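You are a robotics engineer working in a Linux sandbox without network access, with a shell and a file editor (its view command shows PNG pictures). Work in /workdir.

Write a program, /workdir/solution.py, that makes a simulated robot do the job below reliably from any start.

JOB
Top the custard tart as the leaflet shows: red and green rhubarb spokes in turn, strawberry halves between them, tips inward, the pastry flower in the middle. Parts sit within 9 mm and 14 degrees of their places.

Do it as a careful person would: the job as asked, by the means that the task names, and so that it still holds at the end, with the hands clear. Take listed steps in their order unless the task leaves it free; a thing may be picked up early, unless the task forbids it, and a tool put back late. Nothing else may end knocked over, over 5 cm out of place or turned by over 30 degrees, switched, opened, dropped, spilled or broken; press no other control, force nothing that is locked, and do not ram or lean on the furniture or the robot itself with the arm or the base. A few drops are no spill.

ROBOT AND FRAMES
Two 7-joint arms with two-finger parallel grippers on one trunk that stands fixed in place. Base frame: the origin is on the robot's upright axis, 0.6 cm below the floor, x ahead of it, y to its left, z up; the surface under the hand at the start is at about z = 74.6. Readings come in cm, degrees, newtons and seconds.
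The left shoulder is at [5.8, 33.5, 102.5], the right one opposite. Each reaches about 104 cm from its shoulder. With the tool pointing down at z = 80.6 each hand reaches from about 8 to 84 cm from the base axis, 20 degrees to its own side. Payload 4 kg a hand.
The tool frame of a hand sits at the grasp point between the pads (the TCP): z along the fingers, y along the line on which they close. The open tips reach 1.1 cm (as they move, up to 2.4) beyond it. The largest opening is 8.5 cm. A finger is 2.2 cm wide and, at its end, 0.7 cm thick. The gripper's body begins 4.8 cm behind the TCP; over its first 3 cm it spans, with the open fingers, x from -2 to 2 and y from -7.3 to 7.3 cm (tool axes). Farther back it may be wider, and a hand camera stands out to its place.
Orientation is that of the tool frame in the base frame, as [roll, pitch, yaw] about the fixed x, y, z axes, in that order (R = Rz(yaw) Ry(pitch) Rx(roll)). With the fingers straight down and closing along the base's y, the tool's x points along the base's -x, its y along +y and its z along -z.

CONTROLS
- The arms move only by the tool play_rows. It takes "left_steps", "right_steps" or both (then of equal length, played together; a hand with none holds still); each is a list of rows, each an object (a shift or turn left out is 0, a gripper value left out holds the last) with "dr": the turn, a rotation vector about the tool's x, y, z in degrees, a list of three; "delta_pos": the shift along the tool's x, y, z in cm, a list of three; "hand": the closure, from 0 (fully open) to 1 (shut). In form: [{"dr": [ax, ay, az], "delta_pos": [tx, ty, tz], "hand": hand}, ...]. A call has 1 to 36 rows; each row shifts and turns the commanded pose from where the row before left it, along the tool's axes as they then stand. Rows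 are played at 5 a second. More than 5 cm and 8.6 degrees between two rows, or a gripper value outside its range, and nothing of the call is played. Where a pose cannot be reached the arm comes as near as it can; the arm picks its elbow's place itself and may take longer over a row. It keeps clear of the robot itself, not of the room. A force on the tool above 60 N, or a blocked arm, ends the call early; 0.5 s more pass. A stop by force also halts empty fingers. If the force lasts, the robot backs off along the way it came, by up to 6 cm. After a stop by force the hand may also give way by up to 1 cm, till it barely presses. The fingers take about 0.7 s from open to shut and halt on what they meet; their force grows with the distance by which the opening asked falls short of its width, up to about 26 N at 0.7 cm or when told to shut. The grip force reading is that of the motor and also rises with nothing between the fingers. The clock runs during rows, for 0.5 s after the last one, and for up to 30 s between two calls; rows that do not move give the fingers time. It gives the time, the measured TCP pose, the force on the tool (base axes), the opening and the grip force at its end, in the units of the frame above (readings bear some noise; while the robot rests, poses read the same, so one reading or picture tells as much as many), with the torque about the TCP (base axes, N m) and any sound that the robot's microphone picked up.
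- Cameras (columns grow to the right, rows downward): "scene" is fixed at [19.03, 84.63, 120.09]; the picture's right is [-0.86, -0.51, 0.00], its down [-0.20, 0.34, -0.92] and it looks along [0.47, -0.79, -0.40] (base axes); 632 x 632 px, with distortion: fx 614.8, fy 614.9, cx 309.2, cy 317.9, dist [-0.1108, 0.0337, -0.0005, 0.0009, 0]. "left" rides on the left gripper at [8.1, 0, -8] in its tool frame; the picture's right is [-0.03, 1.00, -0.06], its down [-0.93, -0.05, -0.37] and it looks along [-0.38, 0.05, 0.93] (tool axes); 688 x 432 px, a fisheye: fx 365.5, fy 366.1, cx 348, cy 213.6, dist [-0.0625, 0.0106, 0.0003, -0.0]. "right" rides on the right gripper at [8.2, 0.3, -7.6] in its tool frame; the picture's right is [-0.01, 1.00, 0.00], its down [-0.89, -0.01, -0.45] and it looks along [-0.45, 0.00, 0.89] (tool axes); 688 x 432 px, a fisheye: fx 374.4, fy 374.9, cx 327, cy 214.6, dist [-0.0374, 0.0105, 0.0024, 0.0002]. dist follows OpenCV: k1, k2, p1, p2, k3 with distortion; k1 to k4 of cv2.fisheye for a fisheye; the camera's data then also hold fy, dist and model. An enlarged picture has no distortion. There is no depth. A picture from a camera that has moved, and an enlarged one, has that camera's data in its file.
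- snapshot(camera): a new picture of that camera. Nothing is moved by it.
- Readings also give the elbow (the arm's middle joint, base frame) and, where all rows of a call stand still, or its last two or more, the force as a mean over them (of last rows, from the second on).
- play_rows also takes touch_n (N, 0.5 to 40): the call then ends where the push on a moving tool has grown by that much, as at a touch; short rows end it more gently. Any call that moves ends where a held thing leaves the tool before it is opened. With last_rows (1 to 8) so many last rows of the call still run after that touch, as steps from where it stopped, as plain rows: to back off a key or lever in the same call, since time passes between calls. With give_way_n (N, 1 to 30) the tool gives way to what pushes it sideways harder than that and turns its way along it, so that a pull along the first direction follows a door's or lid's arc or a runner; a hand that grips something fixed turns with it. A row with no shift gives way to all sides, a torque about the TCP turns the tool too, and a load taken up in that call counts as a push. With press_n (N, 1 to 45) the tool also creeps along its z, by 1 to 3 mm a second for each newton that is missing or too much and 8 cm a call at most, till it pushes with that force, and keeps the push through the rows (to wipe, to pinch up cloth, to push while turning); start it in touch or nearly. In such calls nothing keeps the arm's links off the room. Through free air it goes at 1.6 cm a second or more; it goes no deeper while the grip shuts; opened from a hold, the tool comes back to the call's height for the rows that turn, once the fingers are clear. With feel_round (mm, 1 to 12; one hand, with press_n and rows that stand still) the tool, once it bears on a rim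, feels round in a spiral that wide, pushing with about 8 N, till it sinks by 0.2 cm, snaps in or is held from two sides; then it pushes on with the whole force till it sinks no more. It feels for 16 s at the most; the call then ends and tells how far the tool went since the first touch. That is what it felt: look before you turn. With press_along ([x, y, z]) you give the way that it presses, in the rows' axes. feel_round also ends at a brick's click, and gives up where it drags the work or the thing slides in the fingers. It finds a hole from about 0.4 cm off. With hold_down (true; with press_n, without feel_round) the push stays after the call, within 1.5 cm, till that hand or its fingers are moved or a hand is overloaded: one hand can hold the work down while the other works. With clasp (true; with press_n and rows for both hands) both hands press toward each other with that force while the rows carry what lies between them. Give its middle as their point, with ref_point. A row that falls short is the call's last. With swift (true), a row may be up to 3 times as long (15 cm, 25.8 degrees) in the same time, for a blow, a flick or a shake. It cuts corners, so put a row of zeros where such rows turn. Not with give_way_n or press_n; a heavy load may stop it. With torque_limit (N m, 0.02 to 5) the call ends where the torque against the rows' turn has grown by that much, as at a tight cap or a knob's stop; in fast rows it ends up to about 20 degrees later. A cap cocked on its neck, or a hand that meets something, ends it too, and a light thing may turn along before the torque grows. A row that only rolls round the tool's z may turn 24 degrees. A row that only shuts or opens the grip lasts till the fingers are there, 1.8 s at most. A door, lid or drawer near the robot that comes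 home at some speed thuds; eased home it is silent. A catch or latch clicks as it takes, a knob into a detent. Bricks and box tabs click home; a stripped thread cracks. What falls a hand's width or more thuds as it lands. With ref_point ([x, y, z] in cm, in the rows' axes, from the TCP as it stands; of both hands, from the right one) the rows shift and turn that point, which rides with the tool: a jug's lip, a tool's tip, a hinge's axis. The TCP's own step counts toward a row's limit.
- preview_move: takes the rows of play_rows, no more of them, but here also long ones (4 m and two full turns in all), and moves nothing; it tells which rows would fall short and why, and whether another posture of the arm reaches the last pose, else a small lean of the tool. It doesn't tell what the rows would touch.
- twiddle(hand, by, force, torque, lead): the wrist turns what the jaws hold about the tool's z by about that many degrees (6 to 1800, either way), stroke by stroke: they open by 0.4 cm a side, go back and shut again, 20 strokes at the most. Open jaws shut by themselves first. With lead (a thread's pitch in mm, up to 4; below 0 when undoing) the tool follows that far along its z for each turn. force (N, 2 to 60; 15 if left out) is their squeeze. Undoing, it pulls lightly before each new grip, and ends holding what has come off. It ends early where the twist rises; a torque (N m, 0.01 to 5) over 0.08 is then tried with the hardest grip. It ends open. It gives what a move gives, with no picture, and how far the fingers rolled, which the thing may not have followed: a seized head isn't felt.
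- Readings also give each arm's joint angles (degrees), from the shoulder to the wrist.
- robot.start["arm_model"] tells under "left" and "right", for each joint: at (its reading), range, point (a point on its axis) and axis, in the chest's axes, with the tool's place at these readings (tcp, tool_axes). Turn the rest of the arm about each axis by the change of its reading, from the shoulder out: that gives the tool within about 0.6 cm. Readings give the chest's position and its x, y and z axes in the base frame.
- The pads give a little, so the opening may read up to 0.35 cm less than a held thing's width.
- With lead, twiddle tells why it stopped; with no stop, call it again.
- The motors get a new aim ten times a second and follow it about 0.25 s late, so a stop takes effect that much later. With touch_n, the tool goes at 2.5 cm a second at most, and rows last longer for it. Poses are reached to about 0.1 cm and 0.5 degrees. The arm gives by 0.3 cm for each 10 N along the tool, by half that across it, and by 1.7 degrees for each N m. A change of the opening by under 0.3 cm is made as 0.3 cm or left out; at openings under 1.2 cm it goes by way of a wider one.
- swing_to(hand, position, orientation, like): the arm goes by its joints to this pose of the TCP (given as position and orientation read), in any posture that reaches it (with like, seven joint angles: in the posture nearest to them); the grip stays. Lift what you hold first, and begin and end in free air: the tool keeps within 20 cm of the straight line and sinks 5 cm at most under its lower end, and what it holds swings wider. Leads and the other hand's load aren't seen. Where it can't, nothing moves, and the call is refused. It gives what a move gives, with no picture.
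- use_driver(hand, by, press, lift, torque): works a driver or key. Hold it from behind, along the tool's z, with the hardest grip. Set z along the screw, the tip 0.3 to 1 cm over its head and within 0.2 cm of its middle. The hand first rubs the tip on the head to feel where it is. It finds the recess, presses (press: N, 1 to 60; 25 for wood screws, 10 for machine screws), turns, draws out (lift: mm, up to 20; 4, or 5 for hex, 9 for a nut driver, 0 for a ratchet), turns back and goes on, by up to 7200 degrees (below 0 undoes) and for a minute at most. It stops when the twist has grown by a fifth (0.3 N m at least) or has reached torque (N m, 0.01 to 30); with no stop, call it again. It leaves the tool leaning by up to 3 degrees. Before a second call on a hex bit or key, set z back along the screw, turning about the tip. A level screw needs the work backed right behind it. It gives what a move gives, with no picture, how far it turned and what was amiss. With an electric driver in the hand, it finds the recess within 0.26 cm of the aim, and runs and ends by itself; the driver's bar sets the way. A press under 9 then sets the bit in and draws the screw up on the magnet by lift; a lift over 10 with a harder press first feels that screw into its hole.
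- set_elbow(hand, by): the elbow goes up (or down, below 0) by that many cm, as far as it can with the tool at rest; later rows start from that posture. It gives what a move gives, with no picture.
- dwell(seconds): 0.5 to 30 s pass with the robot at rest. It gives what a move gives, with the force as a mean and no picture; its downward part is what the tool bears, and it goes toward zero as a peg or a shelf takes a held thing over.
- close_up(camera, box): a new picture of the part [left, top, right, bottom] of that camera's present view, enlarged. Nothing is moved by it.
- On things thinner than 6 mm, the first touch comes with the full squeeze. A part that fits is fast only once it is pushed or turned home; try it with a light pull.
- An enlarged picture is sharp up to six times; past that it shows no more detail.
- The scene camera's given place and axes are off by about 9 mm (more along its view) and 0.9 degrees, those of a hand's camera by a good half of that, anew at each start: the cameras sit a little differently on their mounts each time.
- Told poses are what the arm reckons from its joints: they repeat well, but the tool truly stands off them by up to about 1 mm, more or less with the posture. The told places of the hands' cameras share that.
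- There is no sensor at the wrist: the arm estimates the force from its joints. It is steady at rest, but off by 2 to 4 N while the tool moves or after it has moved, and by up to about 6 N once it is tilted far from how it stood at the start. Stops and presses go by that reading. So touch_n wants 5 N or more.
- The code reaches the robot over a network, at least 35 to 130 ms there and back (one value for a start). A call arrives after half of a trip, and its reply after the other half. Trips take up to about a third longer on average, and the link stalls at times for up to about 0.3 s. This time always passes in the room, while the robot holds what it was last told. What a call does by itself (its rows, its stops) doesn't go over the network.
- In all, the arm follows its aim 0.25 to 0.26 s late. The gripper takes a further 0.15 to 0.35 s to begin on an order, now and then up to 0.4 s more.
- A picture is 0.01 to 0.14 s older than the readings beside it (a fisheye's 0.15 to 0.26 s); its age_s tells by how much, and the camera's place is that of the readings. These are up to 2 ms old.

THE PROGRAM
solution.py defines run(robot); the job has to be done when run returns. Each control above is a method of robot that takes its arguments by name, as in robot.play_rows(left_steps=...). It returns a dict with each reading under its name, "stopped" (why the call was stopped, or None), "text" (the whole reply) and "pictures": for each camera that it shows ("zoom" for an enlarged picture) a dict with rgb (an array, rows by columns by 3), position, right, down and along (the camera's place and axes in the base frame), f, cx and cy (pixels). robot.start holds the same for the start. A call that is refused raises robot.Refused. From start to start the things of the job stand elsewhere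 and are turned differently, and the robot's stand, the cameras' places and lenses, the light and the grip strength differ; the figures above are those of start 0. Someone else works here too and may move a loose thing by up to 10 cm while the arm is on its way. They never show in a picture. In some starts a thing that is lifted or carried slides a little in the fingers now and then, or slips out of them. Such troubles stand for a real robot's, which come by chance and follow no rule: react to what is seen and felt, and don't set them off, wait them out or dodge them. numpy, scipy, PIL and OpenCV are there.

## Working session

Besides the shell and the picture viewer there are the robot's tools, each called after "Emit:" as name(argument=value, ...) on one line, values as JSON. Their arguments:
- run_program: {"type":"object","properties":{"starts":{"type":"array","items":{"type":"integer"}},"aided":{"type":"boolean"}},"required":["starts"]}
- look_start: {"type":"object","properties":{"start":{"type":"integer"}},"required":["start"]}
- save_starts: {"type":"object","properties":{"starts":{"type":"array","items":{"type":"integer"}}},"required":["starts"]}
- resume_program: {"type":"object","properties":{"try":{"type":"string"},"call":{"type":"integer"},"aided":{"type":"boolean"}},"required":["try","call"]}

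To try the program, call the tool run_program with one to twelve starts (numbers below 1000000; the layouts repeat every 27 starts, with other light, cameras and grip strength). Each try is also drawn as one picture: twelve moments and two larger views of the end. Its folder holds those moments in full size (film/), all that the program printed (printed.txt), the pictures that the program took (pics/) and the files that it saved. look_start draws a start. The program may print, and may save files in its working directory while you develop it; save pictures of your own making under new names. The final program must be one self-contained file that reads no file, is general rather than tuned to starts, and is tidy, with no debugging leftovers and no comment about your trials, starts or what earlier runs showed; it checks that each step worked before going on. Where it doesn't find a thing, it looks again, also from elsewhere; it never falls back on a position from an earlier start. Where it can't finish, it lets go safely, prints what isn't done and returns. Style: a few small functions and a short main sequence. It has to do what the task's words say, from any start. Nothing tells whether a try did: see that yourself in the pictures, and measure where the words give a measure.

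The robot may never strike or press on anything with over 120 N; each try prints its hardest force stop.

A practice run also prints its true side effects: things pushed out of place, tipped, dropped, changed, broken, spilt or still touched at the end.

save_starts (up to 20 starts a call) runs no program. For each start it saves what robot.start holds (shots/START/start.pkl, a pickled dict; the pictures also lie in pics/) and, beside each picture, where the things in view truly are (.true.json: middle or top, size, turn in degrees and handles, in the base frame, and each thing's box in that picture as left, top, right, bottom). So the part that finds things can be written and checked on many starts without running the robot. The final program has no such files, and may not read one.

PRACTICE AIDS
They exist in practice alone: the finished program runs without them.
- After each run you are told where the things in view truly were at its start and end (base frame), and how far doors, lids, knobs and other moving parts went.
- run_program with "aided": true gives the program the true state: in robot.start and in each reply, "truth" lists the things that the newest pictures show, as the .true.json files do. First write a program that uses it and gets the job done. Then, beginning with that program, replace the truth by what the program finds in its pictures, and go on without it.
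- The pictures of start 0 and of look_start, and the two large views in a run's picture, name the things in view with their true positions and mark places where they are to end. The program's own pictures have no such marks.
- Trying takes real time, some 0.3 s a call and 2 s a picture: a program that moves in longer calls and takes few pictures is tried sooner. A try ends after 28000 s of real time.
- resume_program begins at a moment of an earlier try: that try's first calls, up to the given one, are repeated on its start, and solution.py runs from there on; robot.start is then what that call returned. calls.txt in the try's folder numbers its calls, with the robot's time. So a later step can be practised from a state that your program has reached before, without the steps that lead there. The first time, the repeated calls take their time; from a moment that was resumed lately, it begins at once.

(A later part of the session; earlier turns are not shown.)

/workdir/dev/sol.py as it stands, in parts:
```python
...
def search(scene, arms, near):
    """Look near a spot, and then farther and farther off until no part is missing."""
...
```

Emit:
run_program(starts=[2,3,23,26,4,10,22,24], aided=true)

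```text
start 2: the program ran to its end; ended at 1308 s after 632 calls; force stops 0; side effects: tart stick5 broken; tart berry2 broken; picture: runs/009_start2/film.png
truly, at the start (base frame, cm): custard tart middle [66.2, 2.7, 74.7], turned -92.0 degrees; red rhubarb stick middle [72.2, 20.4, 74.9], turned 93.0 degrees; green rhubarb stick middle [63.9, 32.5, 74.9], turned -67.0 degrees; red rhubarb stick middle [50.2, 26.3, 74.1], turned 77.0 degrees; green rhubarb stick middle [66.5, 21.4, 74.9], turned 102.0 degrees; red rhubarb stick middle [69.2, 26.5, 74.9], turned -16.0 degrees; green rhubarb stick middle [59.4, 38.9, 74.4], turned -13.0 degrees; red rhubarb stick middle [73.7, 39.4, 74.5], turned 133.0 degrees; green rhubarb stick middle [55.3, 29.6, 74.9], turned 42.0 degrees; strawberry half middle [74.5, -18.2, 74.9], turned 114.0 degrees; strawberry half middle [52.4, -15.7, 74.1], turned -36.0 degrees; strawberry half middle [58.7, -27.1, 74.9], turned 145.0 degrees; strawberry half middle [60.3, -21.1, 74.9], turned -60.0 degrees; strawberry half middle [79.3, -19.3, 74.9], turned 41.0 degrees; strawberry half middle [58.8, -16.6, 74.9], turned 24.0 degrees; strawberry half middle [66.7, -14.2, 74.9], turned -103.0 degrees
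truly, at the end (base frame, cm): custard tart middle [66.2, 2.7, 74.7], turned -92.0 degrees; red rhubarb stick middle [65.9, -3.7, 76.1], turned 87.0 degrees; green rhubarb stick middle [61.4, -1.6, 76.1], turned -137.0 degrees; red rhubarb stick middle [59.7, 2.8, 76.1], turned -179.0 degrees; green rhubarb stick middle [62.0, 7.5, 76.1], turned -50.0 degrees; red rhubarb stick middle [72.5, 2.5, 76.1], turned -2.0 degrees; green rhubarb stick middle [70.2, -1.8, 76.1], turned 133.0 degrees; red rhubarb stick middle [66.3, 8.9, 76.1], turned -90.0 degrees; green rhubarb stick middle [70.8, 7.0, 76.1], turned -142.0 degrees; strawberry half middle [73.6, -0.7, 76.1], turned 154.0 degrees; strawberry half middle [69.5, 9.9, 76.1], turned -114.0 degrees; strawberry half middle [63.4, 10.3, 76.1], turned -71.0 degrees; strawberry half middle [58.8, 6.1, 76.1], turned -27.0 degrees; strawberry half middle [58.5, -0.2, 76.1], turned 18.0 degrees; strawberry half middle [73.8, 5.5, 76.1], turned -162.0 degrees; strawberry half middle [68.9, -5.0, 76.1], turned 110.0 degrees
The tart is topped.

start 3: the program ran to its end; ended at 9033 s after 4149 calls; force stops 0; side effects: tart berry4 broken; tart berry6 broken; picture: runs/009_start3/film.png
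truly, at the start (base frame, cm): custard tart middle [66.5, 4.0, 74.4], turned -102.0 degrees; red rhubarb stick middle [60.9, 24.4, 74.5], turned -116.0 degrees; green rhubarb stick middle [66.0, 34.6, 74.5], turned 99.0 degrees; red rhubarb stick middle [79.9, 23.5, 74.5], turned 78.0 degrees; green rhubarb stick middle [66.5, 26.0, 74.5], turned 77.0 degrees; red rhubarb stick middle [81.3, 37.1, 74.3], turned -155.0 degrees; green rhubarb stick middle [71.1, 21.4, 74.5], turned -43.0 degrees; red rhubarb stick middle [83.9, 27.7, 74.5], turned 47.0 degrees; green rhubarb stick middle [71.8, 34.2, 74.5], turned -165.0 degrees; strawberry half middle [53.9, -14.4, 74.3], turned -139.0 degrees; strawberry half middle [59.2, -26.9, 74.6], turned -75.0 degrees; strawberry half middle [55.7, -33.1, 74.6], turned -163.0 degrees; strawberry half middle [62.3, -29.8, 74.6], turned 172.0 degrees; strawberry half middle [78.0, -22.0, 74.6], turned -103.0 degrees; strawberry half middle [76.7, -15.7, 74.6], turned 168.0 degrees; strawberry half middle [56.6, -17.6, 74.6], turned 89.0 degrees
truly, at the end (base frame, cm): custard tart middle [66.5, 4.0, 74.4], turned -102.0 degrees; red rhubarb stick middle [66.9, 10.2, 75.7], turned 87.0 degrees; green rhubarb stick middle [71.0, 8.3, 75.7], turned -136.0 degrees; red rhubarb stick middle [72.8, 3.4, 75.7], turned -4.0 degrees; green rhubarb stick middle [61.8, -0.2, 75.7], turned 41.0 degrees; red rhubarb stick middle [65.9, -2.5, 75.7], turned -93.0 degrees; green rhubarb stick middle [70.8, -0.6, 75.7], turned 133.0 degrees; red rhubarb stick middle [60.3, 4.0, 75.7], turned 1.0 degrees; green rhubarb stick middle [62.4, 8.7, 75.7], turned 131.0 degrees; strawberry half middle [74.3, 6.7, 75.8], turned -161.0 degrees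; strawberry half middle [63.8, 11.7, 75.8], turned -73.0 degrees; strawberry half middle [59.2, 7.3, 75.8], turned -26.0 degrees; strawberry half middle [69.5, -3.7, 75.8], turned 109.0 degrees; strawberry half middle [46.3, 4.1, 73.7], turned 26.0 degrees; strawberry half middle [63.1, -3.5, 75.8], turned 63.0 degrees; strawberry half middle [75.4, 0.8, 75.8], turned 50.0 degrees
Not done, because too many moves went wrong. Not in place: 2 x strawberry half

start 23: the program ran to its end; ended at 7043 s after 3384 calls; force stops 0; side effects: tart berry1 broken; picture: runs/009_start23/film.png
truly, at the start (base frame, cm): custard tart middle [60.6, 0.9, 74.8], turned -70.0 degrees; red rhubarb stick middle [60.0, 31.6, 75.0], turned -63.0 degrees; green rhubarb stick middle [65.3, 19.6, 75.0], turned 35.0 degrees; red rhubarb stick middle [66.9, 27.1, 75.0], turned -80.0 degrees; green rhubarb stick middle [58.1, 16.0, 74.2], turned 163.0 degrees; red rhubarb stick middle [75.6, 31.6, 75.0], turned 0.0 degrees; green rhubarb stick middle [81.2, 35.4, 74.6], turned 43.0 degrees; red rhubarb stick middle [56.0, 27.2, 75.0], turned -91.0 degrees; green rhubarb stick middle [76.2, 21.1, 75.0], turned 107.0 degrees; strawberry half middle [57.1, -21.6, 75.0], turned 129.0 degrees; strawberry half middle [52.6, -23.6, 75.0], turned 93.0 degrees; strawberry half middle [52.0, -15.3, 74.8], turned 168.0 degrees; strawberry half middle [53.1, -28.3, 75.0], turned 174.0 degrees; strawberry half middle [62.3, -26.3, 75.0], turned -80.0 degrees; strawberry half middle [58.3, -33.7, 75.0], turned -29.0 degrees; strawberry half middle [72.7, -15.8, 75.0], turned 138.0 degrees
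truly, at the end (base frame, cm): custard tart middle [60.6, 0.8, 74.8], turned -70.0 degrees; red rhubarb stick middle [60.6, -5.9, 76.2], turned -88.0 degrees; green rhubarb stick middle [56.1, 5.2, 76.2], turned -45.0 degrees; red rhubarb stick middle [66.8, 1.1, 76.2], turned 4.0 degrees; green rhubarb stick middle [65.5, -3.3, 76.2], turned 130.0 degrees; red rhubarb stick middle [60.3, 7.3, 76.2], turned -88.0 degrees; green rhubarb stick middle [56.4, -3.9, 76.2], turned 48.0 degrees; red rhubarb stick middle [54.2, 0.4, 76.2], turned -175.0 degrees; green rhubarb stick middle [65.0, 5.5, 76.2], turned -133.0 degrees; strawberry half middle [53.1, -2.5, 76.2], turned 21.0 degrees; strawberry half middle [39.9, 2.4, 74.1], turned -117.0 degrees; strawberry half middle [62.7, -3.5, 76.2], turned 111.0 degrees; strawberry half middle [63.5, 8.5, 76.2], turned -116.0 degrees; strawberry half middle [52.8, 3.7, 76.2], turned -23.0 degrees; strawberry half middle [68.0, 4.3, 76.2], turned -158.0 degrees; strawberry half middle [68.0, -2.1, 76.2], turned 156.0 degrees
Not done, because too many moves went wrong. Not in place: 2 x strawberry half

start 26: the program ran to its end; ended at 2771 s after 1410 calls; force stops 0; side effects: tart berry0 broken; tart berry3 broken; tart berry6 broken; picture: runs/009_start26/film.png
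truly, at the start (base frame, cm): custard tart middle [64.7, 0.2, 74.9], turned -90.0 degrees; red rhubarb stick middle [69.5, 35.5, 74.6], turned 172.0 degrees; green rhubarb stick middle [51.7, 19.4, 75.1], turned -80.0 degrees; red rhubarb stick middle [78.9, 33.4, 74.3], turned 118.0 degrees; green rhubarb stick middle [60.2, 24.0, 75.1], turned -16.0 degrees; red rhubarb stick middle [67.2, 20.8, 75.1], turned 169.0 degrees; green rhubarb stick middle [71.9, 18.5, 75.1], turned 73.0 degrees; red rhubarb stick middle [70.2, 27.1, 75.1], turned -64.0 degrees; green rhubarb stick middle [54.9, 31.5, 75.1], turned -44.0 degrees; strawberry half middle [57.0, -18.6, 75.1], turned 158.0 degrees; strawberry half middle [58.1, -24.0, 75.1], turned -16.0 degrees; strawberry half middle [54.3, -30.2, 75.1], turned 68.0 degrees; strawberry half middle [73.5, -17.0, 75.1], turned 173.0 degrees; strawberry half middle [62.3, -15.7, 75.1], turned -124.0 degrees; strawberry half middle [67.6, -31.9, 75.1], turned 41.0 degrees; strawberry half middle [81.0, -25.4, 74.8], turned -58.0 degrees
truly, at the end (base frame, cm): custard tart middle [64.7, 0.2, 74.9], turned -90.0 degrees; red rhubarb stick middle [64.9, 6.5, 76.3], turned -93.0 degrees; green rhubarb stick middle [69.1, 4.6, 76.3], turned 45.0 degrees; red rhubarb stick middle [71.0, 0.2, 76.3], turned 180.0 degrees; green rhubarb stick middle [60.2, 4.8, 76.3], turned 136.0 degrees; red rhubarb stick middle [58.3, 0.1, 76.3], turned 1.0 degrees; green rhubarb stick middle [69.1, -4.2, 76.3], turned 136.0 degrees; red rhubarb stick middle [64.7, -6.2, 76.3], turned -88.0 degrees; green rhubarb stick middle [60.0, -4.2, 76.3], turned -136.0 degrees; strawberry half middle [57.0, -2.9, 76.3], turned 19.0 degrees; strawberry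 half middle [61.4, -7.3, 76.3], turned 66.0 degrees; strawberry half middle [67.6, -7.4, 76.3], turned 111.0 degrees; strawberry half middle [72.1, -2.9, 76.3], turned 155.0 degrees; strawberry half middle [61.4, 7.8, 76.3], turned -68.0 degrees; strawberry half middle [57.1, 3.2, 76.3], turned -24.0 degrees; strawberry half middle [43.2, 0.1, 74.3], turned 129.0 degrees
Not done, because too many moves went wrong. Not in place: 1 x strawberry half

start 4: the program ran to its end; ended at 3789 s after 2020 calls; force stops 0; side effects: tart berry3 broken; tart berry6 broken; picture: runs/009_start4/film.png
truly, at the start (base frame, cm): custard tart middle [66.7, 1.5, 74.8], turned -76.0 degrees; red rhubarb stick middle [73.9, 22.7, 75.0], turned -162.0 degrees; green rhubarb stick middle [56.8, 15.0, 75.0], turned 33.0 degrees; red rhubarb stick middle [56.3, 29.9, 75.0], turned 166.0 degrees; green rhubarb stick middle [74.4, 29.1, 75.0], turned 171.0 degrees; red rhubarb stick middle [62.3, 20.3, 75.0], turned 119.0 degrees; green rhubarb stick middle [49.0, 23.1, 74.3], turned -78.0 degrees; red rhubarb stick middle [74.0, 38.9, 74.8], turned -108.0 degrees; green rhubarb stick middle [68.3, 19.6, 75.0], turned 100.0 degrees; strawberry half middle [61.9, -15.3, 75.0], turned -146.0 degrees; strawberry half middle [59.9, -24.9, 75.0], turned 93.0 degrees; strawberry half middle [63.2, -27.8, 75.0], turned 80.0 degrees; strawberry half middle [57.0, -19.2, 74.2], turned -157.0 degrees; strawberry half middle [85.6, -25.6, 74.2], turned -39.0 degrees; strawberry half middle [73.2, -22.2, 75.0], turned 99.0 degrees; strawberry half middle [64.6, -21.0, 75.0], turned 173.0 degrees
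truly, at the end (base frame, cm): custard tart middle [66.7, 1.5, 74.8], turned -76.0 degrees; red rhubarb stick middle [66.0, -4.8, 76.2], turned -97.0 degrees; green rhubarb stick middle [71.0, -3.3, 76.2], turned 134.0 degrees; red rhubarb stick middle [67.1, 7.8, 76.2], turned -93.0 degrees; green rhubarb stick middle [71.7, 5.6, 76.2], turned 41.0 degrees; red rhubarb stick middle [60.5, 2.0, 76.2], turned -5.0 degrees; green rhubarb stick middle [62.7, 6.1, 76.2], turned -50.0 degrees; red rhubarb stick middle [73.0, 1.0, 76.2], turned -4.0 degrees; green rhubarb stick middle [62.0, -2.7, 76.2], turned 43.0 degrees; strawberry half middle [70.2, 8.8, 76.2], turned -120.0 degrees; strawberry half middle [59.0, -1.1, 76.2], turned 18.0 degrees; strawberry half middle [69.1, -6.2, 76.2], turned 106.0 degrees; strawberry half middle [44.8, 2.2, 74.2], turned 178.0 degrees; strawberry half middle [62.9, -5.7, 76.2], turned 64.0 degrees; strawberry half middle [64.0, 9.2, 76.2], turned -73.0 degrees; strawberry half middle [46.1, -6.0, 74.3], turned 14.0 degrees
Not done, because too many moves went wrong. Not in place: 2 x strawberry half

start 10: the program ran to its end; ended at 3045 s after 1493 calls; force stops 0; side effects: tart berry0 broken; tart berry1 broken; picture: runs/009_start10/film.png
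truly, at the start (base frame, cm): custard tart middle [68.7, 9.0, 75.3], turned -77.0 degrees; red rhubarb stick middle [72.2, 33.1, 75.5], turned -93.0 degrees; green rhubarb stick middle [54.2, 30.8, 75.5], turned 97.0 degrees; red rhubarb stick middle [56.8, -16.3, 75.5], turned 172.0 degrees; green rhubarb stick middle [67.2, 35.7, 75.5], turned -27.0 degrees; red rhubarb stick middle [78.9, 44.6, 74.7], turned -14.0 degrees; green rhubarb stick middle [60.2, 24.9, 74.7], turned -178.0 degrees; red rhubarb stick middle [80.3, 30.5, 75.1], turned -70.0 degrees; green rhubarb stick middle [59.0, 34.9, 75.5], turned 155.0 degrees; strawberry half middle [70.0, -13.6, 75.5], turned -50.0 degrees; strawberry half middle [63.2, -15.7, 75.5], turned -100.0 degrees; strawberry half middle [63.1, -5.9, 75.5], turned -21.0 degrees; strawberry half middle [69.5, -7.0, 75.5], turned 123.0 degrees; strawberry half middle [56.6, -12.2, 75.5], turned -109.0 degrees; strawberry half middle [55.9, 44.0, 75.5], turned 157.0 degrees; strawberry half middle [75.8, -10.2, 75.5], turned -140.0 degrees
truly, at the end (base frame, cm): custard tart middle [68.7, 9.0, 75.3], turned -77.0 degrees; red rhubarb stick middle [68.2, 15.3, 76.7], turned 94.0 degrees; green rhubarb stick middle [73.2, 4.9, 76.7], turned 137.0 degrees; red rhubarb stick middle [62.5, 8.7, 76.7], turned -177.0 degrees; green rhubarb stick middle [64.0, 13.2, 76.7], turned 140.0 degrees; red rhubarb stick middle [69.4, 2.8, 76.7], turned 98.0 degrees; green rhubarb stick middle [64.7, 4.0, 76.7], turned 51.0 degrees; red rhubarb stick middle [74.8, 9.5, 76.7], turned 6.0 degrees; green rhubarb stick middle [73.0, 13.9, 76.7], turned -133.0 degrees; strawberry half middle [61.3, 11.5, 76.7], turned -20.0 degrees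; strawberry half middle [63.2, -16.0, 75.5], turned -93.0 degrees; strawberry half middle [71.3, 16.6, 76.7], turned -108.0 degrees; strawberry half middle [76.5, 6.4, 76.7], turned 159.0 degrees; strawberry half middle [66.2, 1.1, 76.7], turned 70.0 degrees; strawberry half middle [65.0, 16.2, 76.7], turned -65.0 degrees; strawberry half middle [76.2, 12.6, 76.7], turned -154.0 degrees
Not done, because too many moves went wrong. Not in place: 1 x strawberry half

start 22: the program ran to its end; ended at 3497 s after 1761 calls; force stops 0; side effects: tart berry1 broken; tart berry2 broken; tart berry7 broken; picture: runs/009_start22/film.png
truly, at the start (base frame, cm): custard tart middle [62.9, 8.8, 76.2], turned -84.0 degrees; red rhubarb stick middle [49.8, 31.2, 76.0], turned 114.0 degrees; green rhubarb stick middle [56.9, 23.6, 76.4], turned 159.0 degrees; red rhubarb stick middle [67.1, 26.2, 76.4], turned 167.0 degrees; green rhubarb stick middle [67.3, 38.3, 76.4], turned 22.0 degrees; red rhubarb stick middle [61.9, 30.5, 76.4], turned 94.0 degrees; green rhubarb stick middle [59.1, 37.0, 76.4], turned 57.0 degrees; red rhubarb stick middle [75.4, 40.9, 76.2], turned -32.0 degrees; green rhubarb stick middle [75.5, 30.8, 76.4], turned -5.0 degrees; strawberry half middle [59.2, -9.9, 76.4], turned -130.0 degrees; strawberry half middle [53.0, -7.6, 75.6], turned -53.0 degrees; strawberry half middle [56.3, -14.2, 76.4], turned -62.0 degrees; strawberry half middle [66.2, -8.6, 76.4], turned 120.0 degrees; strawberry half middle [71.9, -10.8, 76.4], turned 160.0 degrees; strawberry half middle [78.4, -15.9, 76.4], turned 138.0 degrees; strawberry half middle [55.7, -23.0, 76.4], turned -10.0 degrees
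truly, at the end (base frame, cm): custard tart middle [62.9, 8.8, 76.2], turned -84.0 degrees; red rhubarb stick middle [63.1, 15.0, 77.6], turned -91.0 degrees; green rhubarb stick middle [67.3, 4.5, 77.6], turned 136.0 degrees; red rhubarb stick middle [62.3, 2.4, 77.6], turned 85.0 degrees; green rhubarb stick middle [58.5, 13.3, 77.6], turned -46.0 degrees; red rhubarb stick middle [56.5, 9.1, 77.6], turned -3.0 degrees; green rhubarb stick middle [58.3, 4.4, 77.6], turned 45.0 degrees; red rhubarb stick middle [69.3, 8.5, 77.6], turned 0.0 degrees; green rhubarb stick middle [67.6, 12.8, 77.6], turned 40.0 degrees; strawberry half middle [70.2, 5.3, 77.6], turned 153.0 degrees; strawberry half middle [55.5, 12.1, 77.6], turned -33.0 degrees; strawberry half middle [56.1, -14.1, 76.4], turned -66.0 degrees; strawberry half middle [70.6, 11.4, 77.6], turned -162.0 degrees; strawberry half middle [55.1, 6.0, 77.6], turned 17.0 degrees; strawberry half middle [66.4, 16.1, 77.6], turned -117.0 degrees; strawberry half middle [60.1, 16.4, 77.6], turned -71.0 degrees
Not done, because too many moves went wrong. Not in place: 2 x strawberry half

start 24: the program ran to its end; ended at 3366 s after 1782 calls; force stops 0; side effects: tart berry2 broken; tart berry5 broken; tart berry6 broken; tart flower broken; picture: runs/009_start24/film.png
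truly, at the start (base frame, cm): custard tart middle [67.2, 6.9, 76.3], turned -88.0 degrees; red rhubarb stick middle [54.4, 31.0, 76.4], turned -78.0 degrees; green rhubarb stick middle [63.9, 25.6, 76.4], turned 142.0 degrees; red rhubarb stick middle [71.8, 24.5, 76.4], turned 1.0 degrees; green rhubarb stick middle [61.8, 34.2, 76.4], turned -9.0 degrees; red rhubarb stick middle [80.7, 37.6, 76.4], turned -36.0 degrees; green rhubarb stick middle [59.2, 41.5, 76.4], turned -120.0 degrees; red rhubarb stick middle [69.5, 40.6, 76.4], turned -2.0 degrees; green rhubarb stick middle [74.7, 32.4, 76.4], turned -142.0 degrees; strawberry half middle [57.3, -9.3, 76.5], turned -73.0 degrees; strawberry half middle [52.5, -16.0, 76.5], turned -173.0 degrees; strawberry half middle [50.4, -12.1, 76.5], turned 78.0 degrees; strawberry half middle [59.5, -13.7, 76.5], turned -87.0 degrees; strawberry half middle [76.1, -15.0, 75.7], turned -112.0 degrees; strawberry half middle [63.5, -20.7, 76.5], turned -17.0 degrees; strawberry half middle [72.4, -10.2, 76.5], turned 38.0 degrees
truly, at the end (base frame, cm): custard tart middle [67.2, 6.9, 76.3], turned -88.0 degrees; red rhubarb stick middle [60.8, 6.5, 77.6], turned -177.0 degrees; green rhubarb stick middle [62.8, 2.4, 77.6], turned -135.0 degrees; red rhubarb stick middle [67.5, 0.4, 77.6], turned 94.0 degrees; green rhubarb stick middle [62.6, 11.5, 77.6], turned 136.0 degrees; red rhubarb stick middle [73.4, 6.9, 77.6], turned 4.0 degrees; green rhubarb stick middle [71.4, 11.8, 77.6], turned 47.0 degrees; red rhubarb stick middle [66.7, 13.3, 77.6], turned -86.0 degrees; green rhubarb stick middle [71.9, 2.4, 77.6], turned 137.0 degrees; strawberry half middle [70.0, 14.7, 77.7], turned -115.0 degrees;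 strawberry half middle [59.4, 9.8, 77.7], turned -22.0 degrees; strawberry half middle [64.4, -0.7, 77.7], turned 68.0 degrees; strawberry half middle [74.6, 4.1, 77.7], turned 157.0 degrees; strawberry half middle [76.1, -15.0, 75.7], turned -112.0 degrees; strawberry half middle [73.9, 10.3, 77.7], turned -156.0 degrees; strawberry half middle [72.5, -10.2, 76.5], turned 38.0 degrees
Not done, because too many moves went wrong. Not in place: 4 x strawberry half
```

```bash
cd /workdir; for s in 2 10 22 24; do echo == $s; grep -n "squeeze" runs/009_start$s/log.txt | head -22 | awk '{$1="";$3="";$6="";$7="";$8="";$9="";print}' | tr -s ' '; done
```

```text
== 2
 #83] True 4.6 4.28>4.35/0.4 4.20>4.28/0.0 4.12>4.08/1.6
 #108] True 1.8 1.80>1.81/0.0 1.72>1.77/1.2 1.64>1.73/3.0
 #131] True 1.8 1.80>1.81/0.0 1.72>1.73/0.7 1.64>1.73/1.9
 #154] True 5.8 5.80>5.83/0.1 5.72>5.76/1.0 5.64>5.72/1.8
 #175] True 1.8 2.60>2.60/0.0 1.80>1.81/0.0 1.72>1.77/1.8
 #196] True 1.8 1.80>1.77/0.6 1.72>1.77/0.0 1.64>1.73/1.5
 #219] True 1.8 1.80>1.81/0.0 1.72>1.77/0.5 1.64>1.73/2.9
 #240] True 1.8 2.60>2.60/0.0 1.80>1.81/0.0 1.72>1.77/1.7
 #270] True 1.8 1.80>1.81/0.1 1.72>1.77/0.9 1.64>1.73/2.6
 #293] True 5.8 5.80>5.83/0.5 5.72>5.76/1.1 5.64>5.72/1.8
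 #322] True 1.8 1.56>1.96/0.2 1.48>1.56/0.4 1.40>2.07/1.4
 #361] True 2.8 2.72>2.72/0.1 2.64>2.64/0.6 2.56>2.60/1.7
 #394] True 2.8 2.40>2.43/0.0 2.32>2.32/0.2 2.24>2.28/1.7
 #425] True 2.8 2.64>2.64/0.1 2.56>2.60/0.7 2.48>2.56/1.9
 #452] True 2.8 2.72>2.75/0.0 2.64>2.68/0.4 2.56>2.60/1.5
 #499] True 2.8 2.48>2.49/0.1 2.40>2.39/0.3 2.32>2.36/1.4
 #524] True 2.8 2.72>2.72/0.0 2.64>2.68/1.1 2.56>2.64/2.0
 #549] True 2.8 2.72>2.72/0.0 2.64>2.68/0.9 2.56>2.64/2.4
 #578] True 2.8 2.64>2.64/0.3 2.56>2.56/1.0 2.48>2.56/2.7
 #603] True 2.8 2.72>2.72/0.1 2.64>2.64/0.5 2.56>2.60/1.4
== 10
 #81] True 4.6 4.36>4.39/0.8 4.28>4.32/0.6 4.20>4.20/2.2
 #102] True 1.8 2.60>2.57/0.1 1.80>1.75/0.0 1.72>1.73/1.7
 #131] True 1.8 1.64>2.52/0.1 1.56>1.61/0.3 1.48>2.04/1.8
 #183] True 1.8 1.64>1.63/0.2 1.56>1.51/0.0 1.48>1.49/2.1
 #220] True 5.8 5.80>5.83/1.0 5.72>5.76/1.3 5.64>5.71/2.0
 #255] True 5.8 6.60>6.60/0.0 5.80>5.81/0.1 5.72>5.69/2.5
 #278] True 1.8 1.80>1.75/0.0 1.72>1.75/0.0 1.64>1.73/1.9
 #317] True 1.8 2.60>2.64/0.0 1.80>1.85/0.1 1.72>1.80/2.0
 #338] True 1.8 1.80>1.75/0.1 1.72>1.75/0.1 1.64>1.73/2.7
 #379] True 5.8 5.80>5.81/0.1 5.72>5.76/1.1 5.64>5.71/2.6
 #458] True 1.8 1.56>1.61/0.1 1.48>1.49/0.4 1.40>1.49/2.5
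 #506] True 5.8 6.60>6.65/0.0 5.80>5.83/0.1 5.72>5.76/1.8
 #587] True 1.8 1.48>1.49/0.0 1.40>1.44/0.9 1.32>1.39/2.4
 #608] True 1.8 2.60>2.59/0.1 1.80>1.80/0.0 1.72>1.73/1.7
 #631] True 1.8 1.80>1.80/0.1 1.72>1.75/0.8 1.64>1.73/2.4
 #652] True 1.8 2.60>2.59/0.1 1.80>1.80/0.1 1.72>1.75/1.4
 #673] True 5.8 6.60>6.65/0.0 5.80>5.83/0.2 5.72>5.76/2.1
 #700] True 2.8 2.72>2.71/0.0 2.64>2.64/1.0 2.56>2.59/2.1
 #727] True 2.8 2.64>2.69/0.1 2.56>2.59/0.7 2.48>2.57/1.7
 #761] True 2.8 2.64>2.64/0.7 2.56>2.57/1.2 2.48>2.52/2.0
 #807] True 2.8 2.16>2.16/0.0 2.08>2.09/0.7 2.00>2.04/1.5
 #841] True 2.8 2.64>2.64/0.7 2.56>2.57/0.8 2.48>2.52/2.3
== 22
 #74] True 4.6 4.60>4.65/0.2 4.52>4.55/0.4 4.44>4.41/1.4
 #99] True 1.8 1.80>1.78/0.0 1.72>1.75/0.7 1.64>1.71/1.8
 #126] True 1.8 1.64>2.03/1.3 1.56>1.68/0.9 1.48>1.65/4.4
 #151] True 5.8 5.72>5.98/1.0 5.64>6.65/0.0 5.56>5.71/3.5
 #172] True 1.8 1.80>1.78/0.1 1.72>1.75/0.9 1.64>1.71/2.0
 #195] True 1.8 1.80>1.78/0.0 1.72>1.75/1.1 1.64>1.71/1.7
 #216] True 1.8 1.80>1.78/0.0 1.72>1.75/1.1 1.64>1.71/2.6
 #239] True 1.8 1.80>1.78/0.1 1.72>1.75/1.0 1.64>1.71/2.1
 #262] True 1.8 1.80>1.78/0.0 1.72>1.75/0.9 1.64>1.71/1.6
 #283] True 1.8 2.60>2.59/0.1 1.80>1.78/0.1 1.72>1.75/1.7
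 #306] True 1.8 1.80>1.85/0.1 1.72>1.75/0.2 1.64>1.71/1.7
 #343] True 2.8 2.32>2.34/0.1 2.24>2.27/1.1 2.16>2.34/1.5
 #387] True 2.8 2.24>2.34/0.8 2.16>2.20/0.6 2.08>2.52/1.6
 #433] False 2.8 2.16>2.20/0.0 2.08>2.06/0.0 2.00>1.99/0.1
 #467] True 2.8 2.64>2.59/0.0 2.56>2.55/0.9 2.48>2.55/2.1
 #494] True 2.8 2.72>2.73/0.1 2.64>2.62/0.6 2.56>2.62/2.1
 #523] True 2.8 2.64>2.59/0.0 2.56>2.55/0.5 2.48>2.52/1.5
 #554] True 2.8 2.64>2.62/0.2 2.56>2.59/1.2 2.48>2.55/1.7
 #583] True 2.8 2.64>2.62/0.0 2.56>2.55/0.5 2.48>2.55/2.0
 #612] True 2.8 2.64>2.62/0.0 2.56>2.55/0.3 2.48>2.52/1.8
 #643] True 2.8 2.48>2.52/0.1 2.40>2.45/0.9 2.32>2.55/1.7
 #674] True 2.8 2.80>2.80/0.1 2.72>2.73/0.6 2.64>2.69/1.4
== 24
 #90] True 4.6 3.96>4.93/1.2 3.88>3.91/0.9 3.80>3.88/2.3
 #113] True 1.8 2.60>2.60/0.2 1.80>1.80/0.0 1.72>1.77/1.6
 #136] True 1.8 1.80>1.83/0.0 1.72>1.77/1.0 1.64>1.71/2.6
 #175] False 1.8 1.16>1.12/0.1 1.08>1.12/0.0 1.00>0.99/0.1
 #204] True 1.8 1.80>1.83/0.0 1.72>1.77/0.6 1.64>1.71/1.8
 #229] True 1.8 1.80>1.80/0.0 1.72>1.77/1.2 1.64>1.71/2.7
 #250] True 1.8 2.60>2.60/0.0 1.80>1.80/0.0 1.72>1.77/1.6
 #275] True 1.8 1.72>1.77/0.4 1.64>2.51/0.0 1.56>1.61/1.5
 #296] True 1.8 2.60>2.57/0.0 1.80>1.77/0.1 1.72>1.71/1.8
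 #319] True 1.8 1.80>1.80/0.1 1.72>1.77/1.2 1.64>1.71/2.9
 #344] True 2.8 2.72>2.73/0.0 2.64>2.64/0.5 2.56>2.60/1.8
 #381] True 2.8 2.32>2.33/0.1 2.24>2.23/1.0 2.16>2.20/2.1
 #420] True 2.8 2.72>2.76/0.1 2.64>2.67/0.6 2.56>2.64/1.7
 #445] True 2.8 2.72>2.73/0.0 2.64>2.64/0.4 2.56>2.60/2.1
 #500] False 2.8 2.16>2.20/0.4 2.08>3.04/0.4 2.00>2.05/0.2
 #543] True 2.8 2.24>2.29/0.1 2.16>2.20/0.2 2.08>2.17/1.6
 #622] False 2.8 2.16>2.20/0.0 2.08>2.08/0.0 2.00>2.01/0.1
 #667] False 2.8 2.16>2.20/0.1 2.08>2.11/0.1 2.00>2.01/0.0
 #712] False 2.8 2.16>2.17/0.0 2.08>2.05/0.1 2.00>2.05/0.1
 #757] False 2.8 2.16>2.11/0.1 2.08>2.11/0.0 2.00>2.05/0.1
 #802] False 3.2 2.56>2.51/0.1 2.48>2.51/0.1 2.40>2.39/0.0
 #847] False 3.2 2.56>2.60/0.1 2.48>2.48/0.1 2.40>2.39/0.1
```

```bash
cd /workdir; sed -n '304,324p' runs/009_start2/calls.txt | cut -c1-200; echo; grep -n "" runs/009_start2/log.txt | sed -n '/#304\]/,/#425\]/p' | cut -c1-170; echo;  grep -n "" runs/009_start22/log.txt | sed -n '/#306\]/,/#433\]/p' | cut -c1-170
```

```text
304 637.1 s swing_to
305 640.3 s swing_to
306 642.1 s play_rows
307 643.2 s dwell
308 643.4 s snapshot
309 645.2 s play_rows
310 648.8 s play_rows
311 650.0 s play_rows
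312 651.7 s play_rows
313 653.1 s play_rows
314 654.7 s play_rows
315 656.0 s play_rows
316 657.6 s play_rows
317 658.8 s play_rows
318 661.2 s play_rows
319 662.4 s play_rows
320 664.0 s play_rows
321 665.2 s play_rows
322 667.2 s play_rows
323 669.2 s play_rows
324 676.1 s swing_to


107:[630s #306]  squeeze True 1.8 gap 1.71 F 1.7 1.80>1.85/0.1 1.72>1.75/0.2 1.64>1.71/1.7
108:[638s #310]  rim 1 [62.88  8.65] [ 0.02 -0.05] q0.66
109:[642s #312]  lower None err [-0.04 -0.04 -0.01] gap 1.71 F 1.6
110:[648s #317]  confirm 1 gre shift [-0.01 -0.07] y-0 mis 0.018 vs-true [ 0.09 -0.07 -0.04] y0 T0
111:[648s #317] MOVE right str c2.8 w2.8 part [ 56.25 -14.25  75.66] y-60 t0 pick [ 56.18 -14.13  78.43] y120 t21 drop [60.07 16.5  79.63] y110 t21 3.7s
112:[666s #323]  confirm 1 str shift [0.02 0.03] y-1 mis 0.018 vs-true [-0.04 -0.02 -0.  ] y1 T0
113:[672s #325]  lower None err [ 0.02 -0.01  0.05] gap 3.6 F 0.1
114:[686s #335] NOTE play_rows stopped in row 3 (right hand): the held thing left the tool
115:[698s #343] NOTE play_rows stopped in row 3 (right hand): the held thing left the tool
116:[698s #343]  squeeze True 2.8 gap 2.34 F 1.5 2.32>2.34/0.1 2.24>2.27/1.1 2.16>2.34/1.5
117:[704s #347] PICK FAILED
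118:[730s #361] locate (array([ 56.2 , -14.12]),) 17 0.7s
119:[730s #361]   NEW str [ 56.14 -13.85  75.66] y143 t0 0 0.115 vs-true [-0.15  0.35 -0.  ] y-154 T1
120:[730s #361] MOVE right str c2.8 w2.8 part [ 56.14 -13.85  75.66] y143 t0 pick [ 56.25 -13.93  78.43] y-37 t21 drop [65.66  0.9  79.63] y-70 t21 3.6s
121:[740s #365]  confirm 1 str shift [ 0.04 -0.08] y2 mis 0.084 vs-true [-0.12  0.27 -0.  ] y-152 T1
122:[745s #367]  lower None err [0.16 0.04 0.03] gap 3.64 F 0.1
123:[768s #383] NOTE play_rows stopped in row 3 (right hand): the held thing left the tool
124:[774s #387] NOTE play_rows stopped in row 3 (right hand): the held thing left the tool
125:[774s #387]  squeeze True 2.8 gap 2.52 F 1.6 2.24>2.34/0.8 2.16>2.20/0.6 2.08>2.52/1.6
126:[780s #391] PICK FAILED
127:[807s #405] locate (array([ 56.4 , -13.97]),) 17 0.6s
128:[807s #405]   NEW str [ 56.02 -13.85  75.66] y99 t0 0 0.137 vs-true [-0.38  0.24 -0.  ] y161 T1
129:[807s #405] MOVE right str c2.8 w2.8 part [ 56.02 -13.85  75.66] y99 t0 pick [ 56.04 -13.99  78.43] y-81 t21 drop [65.66  0.9  79.63] y-70 t21 3.6s
130:[828s #409]  confirm 1 str shift [-0.08 -0.08] y0 mis 0.109 vs-true [-0.47  0.16 -0.  ] y162 T1
131:[833s #411]  lower None err [ 0.   -0.04  0.01] gap 3.6 F 0.1
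132:[862s #433]  squeeze False 2.8 gap 1.99 F 0.1 2.16>2.20/0.0 2.08>2.06/0.0 2.00>1.99/0.1
```

```bash
cd /workdir; export OMP_NUM_THREADS=1; sed -n '325,344p' runs/009_start22/calls.txt | tr '\n' ';'; cp solution.py dev/sol_009.py; cat > solution.py <<'E'
import numpy as np, cv2
def things(T):
    if isinstance(T, dict): T = T.get('things') or sum((v if isinstance(v, list) else v.get('things', []) for v in T.values()), [])
    return T
def run(robot):
    ims=[]
    def show(tag,r):
        print(tag,r['time_s'],'gap',r['right_finger_gap'],'F',r['right_finger_force'],r['right_contact_force'],r['right_position'],r['stopped'] or '')
    def pic(tag):
        r=robot.snapshot(camera='right');im=r['pictures']['right']['rgb'][190:420,215:445,::-1].copy();cv2.putText(im,tag,(5,20),0,.6,(255,255,0),2);ims.append(im)
    show('start',robot.start);pic('start')
    for k in range(9):
        g=2.8-.08*k
        r=robot.play_rows(right_steps=[{'hand':1-(g+.45)/8.5}]*3);show('  o%.2f'%(g+.45),r)
        r=robot.play_rows(right_steps=[{'hand':1-g/8.5}]*3);show('c%.2f'%g,r)
        if k==4: print(r['text'][:400])
        pic('%.2f'%g)
    cv2.imwrite('m.png',np.vstack([np.hstack(ims[:5]),np.hstack(ims[5:])]))
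E
```

```text
325 671.5 s play_rows;326 672.7 s play_rows;327 674.3 s play_rows;328 675.5 s play_rows;329 677.0 s play_rows;330 678.4 s play_rows;331 679.8 s play_rows;332 681.5 s play_rows;333 682.8 s play_rows;334 684.0 s play_rows;335 685.9 s play_rows;336 687.6 s play_rows;337 689.0 s play_rows;338 690.6 s play_rows;339 692.1 s play_rows;340 693.3 s play_rows;341 694.9 s play_rows;342 696.1 s play_rows;343 698.0 s play_rows;344 699.7 s play_rows;
```

Emit:
resume_program(try="009_start22", call=325)

```text
start 22: the program ran to its end; ended at 698 s after 28 calls; force stops 0; side effects: tart berry2 broken; picture: runs/010_start22/film.png
truly, at the start (base frame, cm): custard tart middle [62.9, 8.8, 76.2], turned -84.0 degrees; red rhubarb stick middle [49.8, 31.2, 76.0], turned 114.0 degrees; green rhubarb stick middle [56.9, 23.6, 76.4], turned 159.0 degrees; red rhubarb stick middle [67.1, 26.2, 76.4], turned 167.0 degrees; green rhubarb stick middle [67.3, 38.3, 76.4], turned 22.0 degrees; red rhubarb stick middle [61.9, 30.5, 76.4], turned 94.0 degrees; green rhubarb stick middle [59.1, 37.0, 76.4], turned 57.0 degrees; red rhubarb stick middle [75.4, 40.9, 76.2], turned -32.0 degrees; green rhubarb stick middle [75.5, 30.8, 76.4], turned -5.0 degrees; strawberry half middle [59.2, -9.9, 76.4], turned -130.0 degrees; strawberry half middle [53.0, -7.6, 75.6], turned -53.0 degrees; strawberry half middle [56.3, -14.2, 76.4], turned -62.0 degrees; strawberry half middle [66.2, -8.6, 76.4], turned 120.0 degrees; strawberry half middle [71.9, -10.8, 76.4], turned 160.0 degrees; strawberry half middle [78.4, -15.9, 76.4], turned 138.0 degrees; strawberry half middle [55.7, -23.0, 76.4], turned -10.0 degrees
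truly, at the end (base frame, cm): custard tart middle [62.9, 8.8, 76.2], turned -84.0 degrees; red rhubarb stick middle [63.2, 15.0, 77.6], turned -92.0 degrees; green rhubarb stick middle [67.0, 4.2, 77.6], turned 132.0 degrees; red rhubarb stick middle [62.5, 2.4, 77.6], turned 87.0 degrees; green rhubarb stick middle [58.6, 13.4, 77.6], turned -48.0 degrees; red rhubarb stick middle [56.5, 9.1, 77.6], turned -3.0 degrees; green rhubarb stick middle [58.2, 4.5, 77.6], turned 43.0 degrees; red rhubarb stick middle [69.3, 8.4, 77.6], turned -2.0 degrees; green rhubarb stick middle [67.5, 13.0, 77.6], turned 42.0 degrees; strawberry half middle [59.2, -9.9, 76.4], turned -130.0 degrees; strawberry half middle [53.0, -7.6, 75.6], turned -53.0 degrees; strawberry half middle [56.3, -14.2, 76.4], turned -63.0 degrees; strawberry half middle [66.2, -8.6, 76.4], turned 120.0 degrees; strawberry half middle [71.9, -10.8, 76.4], turned 160.0 degrees; strawberry half middle [78.4, -15.9, 76.4], turned 138.0 degrees; strawberry half middle [55.7, -23.0, 76.4], turned -10.0 degrees
start 671.5 gap 3.6 F 0.1 [0.8, 1.0, 3.2] [56.21, -14.12, 78.48] 
  o3.25 672.8 gap 3.29 F 0.1 [0.9, 1.0, 3.2] [56.21, -14.12, 78.49] 
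c2.80 674.4 gap 2.8 F 0.1 [0.9, 0.9, 3.2] [56.21, -14.12, 78.49] 
  o3.17 675.6 gap 3.18 F 0.0 [0.9, 1.0, 3.2] [56.21, -14.12, 78.49] 
c2.72 677.2 gap 2.69 F 0.1 [0.8, 1.0, 3.2] [56.21, -14.12, 78.49] 
  o3.09 678.8 gap 3.08 F 0.0 [0.8, 0.9, 3.2] [56.21, -14.12, 78.49] 
c2.64 680.2 gap 2.69 F 0.2 [0.8, 0.9, 3.3] [56.21, -14.12, 78.49] 
  o3.01 682.0 gap 3.01 F 0.1 [0.7, 0.8, 3.3] [56.21, -14.12, 78.49] 
c2.56 683.3 gap 2.59 F 0.6 [0.9, 0.8, 3.5] [56.21, -14.12, 78.51] 
  o2.93 684.6 gap 2.87 F 0.1 [0.8, 0.7, 3.0] [56.21, -14.12, 78.51] 
c2.48 686.0 gap 2.55 F 0.8 [0.7, 0.7, 2.9] [56.21, -14.12, 78.51] 
time_s: 686.0
left_position: [31.99, 40.58, 98.86]
left_orientation: [180.0, -0.2, 16.3]
left_contact_force: [0.3, 1.1, -1.3]
left_mean force: [0.3, 1.13, -1.27]
left_moment: [-0.17, -0.02, 0.18]
left_finger_gap: 2.2
left_finger_force: 0.0
left_joint angles: [-12.7, -1.2, 3.7, 119.1, 0.1, 61.9, 0.2]
left_elbow: [5.1, 33.3, 144.5]
right_position: [56.21, -14.12, 78.51]
right_orientation: [-180.0, -
  o2.85 687.2 gap 2.83 F 0.1 [0.8, 0.7, 3.0] [56.21, -14.12, 78.51] 
c2.40 689.2 gap 3.33 F 0.0 [0.7, 0.8, 2.8] [56.21, -14.12, 78.52] stopped in row 3 (right hand): the held thing left the tool; the commanded pose is now the measured one
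  o2.77 690.7 gap 2.76 F 0.0 [0.7, 0.7, 2.8] [56.21, -14.12, 78.52] 
c2.32 692.2 gap 2.34 F 0.1 [0.6, 0.7, 2.9] [56.21, -14.12, 78.52] 
  o2.69 693.5 gap 2.69 F 0.0 [0.7, 0.7, 2.8] [56.21, -14.12, 78.52] 
c2.24 694.9 gap 2.27 F 0.1 [0.5, 0.7, 2.9] [56.21, -14.12, 78.52] 
  o2.61 696.1 gap 2.55 F 0.0 [0.6, 0.7, 2.9] [56.21, -14.12, 78.52] 
c2.16 698.0 gap 2.27 F 0.4 [0.6, 0.7, 2.8] [56.21, -14.12, 78.52] stopped in row 3 (right hand): the held thing left the tool; the commanded pose is now the measured one
```

View /workdir/runs/010_start22/m.png

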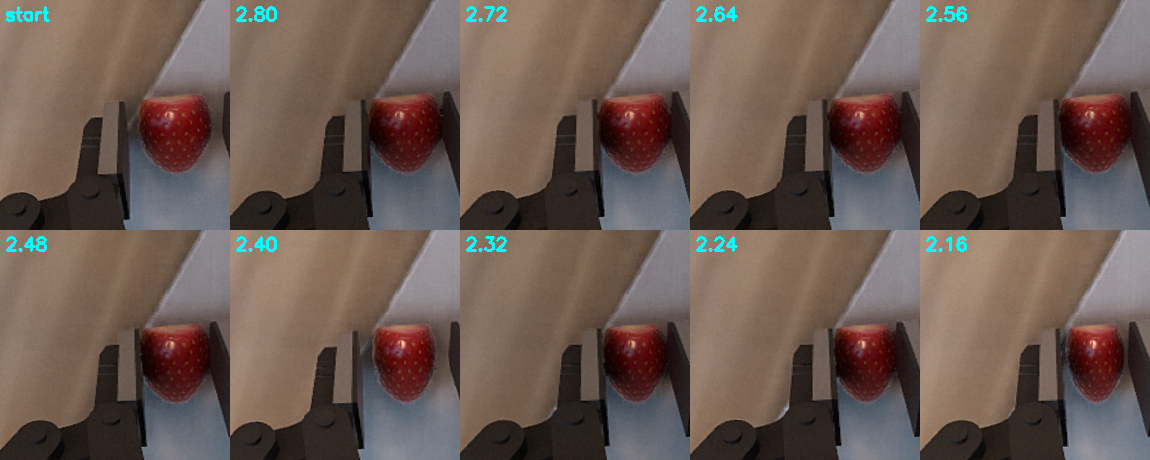

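```bash
cd /workdir; cat > dev/t13.py <<'E'
import re,glob,sys
# first-attempt squeezes: lean, along, height, outcome
import numpy as np
for d in sorted(glob.glob(f'runs/{sys.argv[1]}*')):
    L=open(d+'/log.txt').read().split('\n');out=[];seen=[]
    for i,l in enumerate(L):
        m=re.search(r'#(\d+)\] (MOVE|RELAY) (\w+) (\w+) c\S+ w(\S+) part \[(.*?)\] y(\S+) t(\d+) pick \[(.*?)\] y(\S+) t(\d+)',l)
        if not m: continue
        p=np.array(m[6].split(),float);k=np.array(m[9].split(),float)
        j=i+1;note=0;sq=None;dz=0
        while j<len(L) and not re.search('MOVE|RELAY',L[j]) and not sq:
            note+='left the tool' in L[j]
            if 'lower' in L[j]: dz=float(re.search(r'err \[(.*?)\]',L[j])[1].split()[2])
            sq=re.search(r'squeeze (\w+) \S+ gap (\S+) F (\S+)(.* (\S+)>\S+)?$',L[j]);j+=1
        if not sq or any(np.hypot(*(p-q)[:2])<2 for q in seen) or p[0]<49 or int(m[1])>1000: continue
        seen.append(p);w=float(m[5]);asked=float(sq[5] or sq[2])
        bad=note or w-asked>.35
        if m[4]=='str' or bad or m[4]=='pas' or int(m[11])>10: out.append(f"{m[4][0]}{'' if w in(1.8,2.8,4.6) else 'E'}{'T' if int(m[8])>4 else ''} l{m[11]} h{k[2]-p[2]:.2f}{dz:+.2f} {asked}{'!'*note}")
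    print(d[-7:],' | '.join(out))
E
python dev/t13.py 009
```

```text
start10 p l7 h2.43+0.03 4.2 | r l0 h2.58-0.12 1.48!! | rET l14 h2.07-0.01 5.72 | rT l21 h2.55+0.04 1.72 | rET l14 h1.35+0.03 5.72 | r l0 h2.58+0.01 1.32 | gE l15 h2.69-0.07 5.72 | s l7 h2.65+0.04 2.56 | s l7 h2.65+0.04 2.48 | s l7 h2.65+0.03 2.48 | s l21 h2.77+0.06 2.4 | s l21 h2.77+0.02 2.48 | s l0 h2.53-0.07 2.64 | s l28 h2.77-0.04 2.48 | s l28 h2.77+0.07 2.56
_start2 p l0 h2.32+0.06 4.12!! | gET l15 h2.35-0.03 5.64 | s l7 h2.65+0.00 2.56 | s l21 h2.77+0.06 2.24! | s l21 h2.77+0.01 2.48 | s l28 h2.77+0.07 2.56 | s l22 h2.98+0.08 2.32 | s l0 h2.53+0.01 2.56 | s l21 h2.77-0.08 2.56 | sT l9 h2.87+0.04 2.48
start22 p l0 h2.32+0.06 4.44 | r l0 h2.58+0.05 1.48!! | rET l9 h2.25+0.09 5.56!! | s l21 h2.77+0.05 2.16!! | s l21 h2.77+0.00 2.48 | s l21 h2.77-0.07 2.56 | s l21 h2.77+0.08 2.48 | s l21 h2.77+0.03 2.48 | s l21 h2.77+0.06 2.48 | s l14 h2.73-0.03 2.48 | s l21 h3.12+0.02 2.32! | sT l6 h2.22+0.27 2.64
start23 p l0 h2.32+0.02 4.2 | gT l14 h2.57-0.02 1.64 | s l7 h2.65-0.12 2.56 | s l7 h2.65-0.03 2.48 | s l7 h2.65+0.05 2.56! | s l7 h2.65+0.00 2.56 | s l7 h2.65-0.02 2.48 | s l21 h2.77-0.03 2.48 | s l7 h2.65+0.07 2.48! | sT l9 h2.91+0.02 2.4 | sT l14 h3.13+0.02 2.0 | r l22 h2.98+0.00 1.56
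start24 p l7 h2.43-0.09 3.8!!!!! | r l0 h2.58+0.07 1.0 | r l14 h2.77+0.01 1.64 | g l0 h2.58-0.01 1.56! | s l7 h2.65-0.06 2.56 | s l0 h2.53+0.08 2.16! | s l7 h2.65-0.02 2.56 | s l28 h2.77+0.07 2.56 | s l0 h2.53+0.03 2.0!! | s l28 h2.77-0.07 2.08! | s l15 h3.80-0.05 2.0
start26 p l0 h2.31-0.02 4.36 | rET l15 h2.31-0.05 5.72 | s l7 h2.65+0.02 2.16! | s l0 h2.53-0.05 2.64 | s l21 h2.77+0.06 2.4 | s l21 h2.77-0.01 2.48 | s l21 h2.77+0.06 2.48 | s l21 h2.77+0.00 2.08! | s l21 h2.77+0.03 2.48 | sT l21 h3.37+0.00 2.0 | sT l21 h2.43+0.05 2.0!!
_start3 p l0 h2.32+0.04 4.2 | r l21 h2.81+0.08 1.64 | rT l14 h2.32+0.03 1.72 | s l7 h2.65-0.01 2.56 | s l7 h2.65-0.05 2.56 | s l21 h2.77-0.07 2.16!! | s l21 h2.77+0.06 2.48 | s l21 h2.77-0.04 2.48 | s l21 h2.77+0.04 2.0!! | s l0 h2.53+0.00 2.56 | sT l9 h2.71+0.03 2.4 | sE l14 h3.54-0.07 2.4
_start4 p l0 h2.32+0.08 4.2! | rT l14 h2.30-0.16 1.72 | s l7 h2.65-0.19 2.56 | s l21 h2.77-0.02 2.0! | s l21 h2.77-0.04 2.48 | s l21 h2.77-0.10 2.56 | s l14 h2.73-0.03 2.48 | s l28 h2.77-0.02 2.56 | s l15 h3.30-0.05 2.0! | s l21 h3.62+0.03 2.0
```

```bash
cd /workdir; cat > solution.py <<'E'
import numpy as np, cv2
def run(robot):
    print({k:v for k,v in robot.preview_move(right_steps=[{'delta_pos':[0,0,-1]}]).items() if k in('text','right_finger_gap','time_s')})
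    def f(r,t0): return '%.1f:%.2f/%.1f%s'%(r['time_s']-t0,r['right_finger_gap'],r['right_finger_force'],'!' if r['stopped'] else '')
    for g in (2.56,2.52,2.48,2.48,2.44,2.44,2.40,2.40,2.36,2.3,2.2,2.16,2.12):
        r=robot.play_rows(right_steps=[{'hand':1-3.1/8.5}]*3);t0=r['time_s']
        r=robot.play_rows(right_steps=[{'hand':1-g/8.5,'dr':[0,0,0.02]}]);o=[f(r,t0)]
        for k in range(11): o.append(f(robot.snapshot(camera='right'),t0))
        print(g,*o)
E
```

```text
(no output)
```

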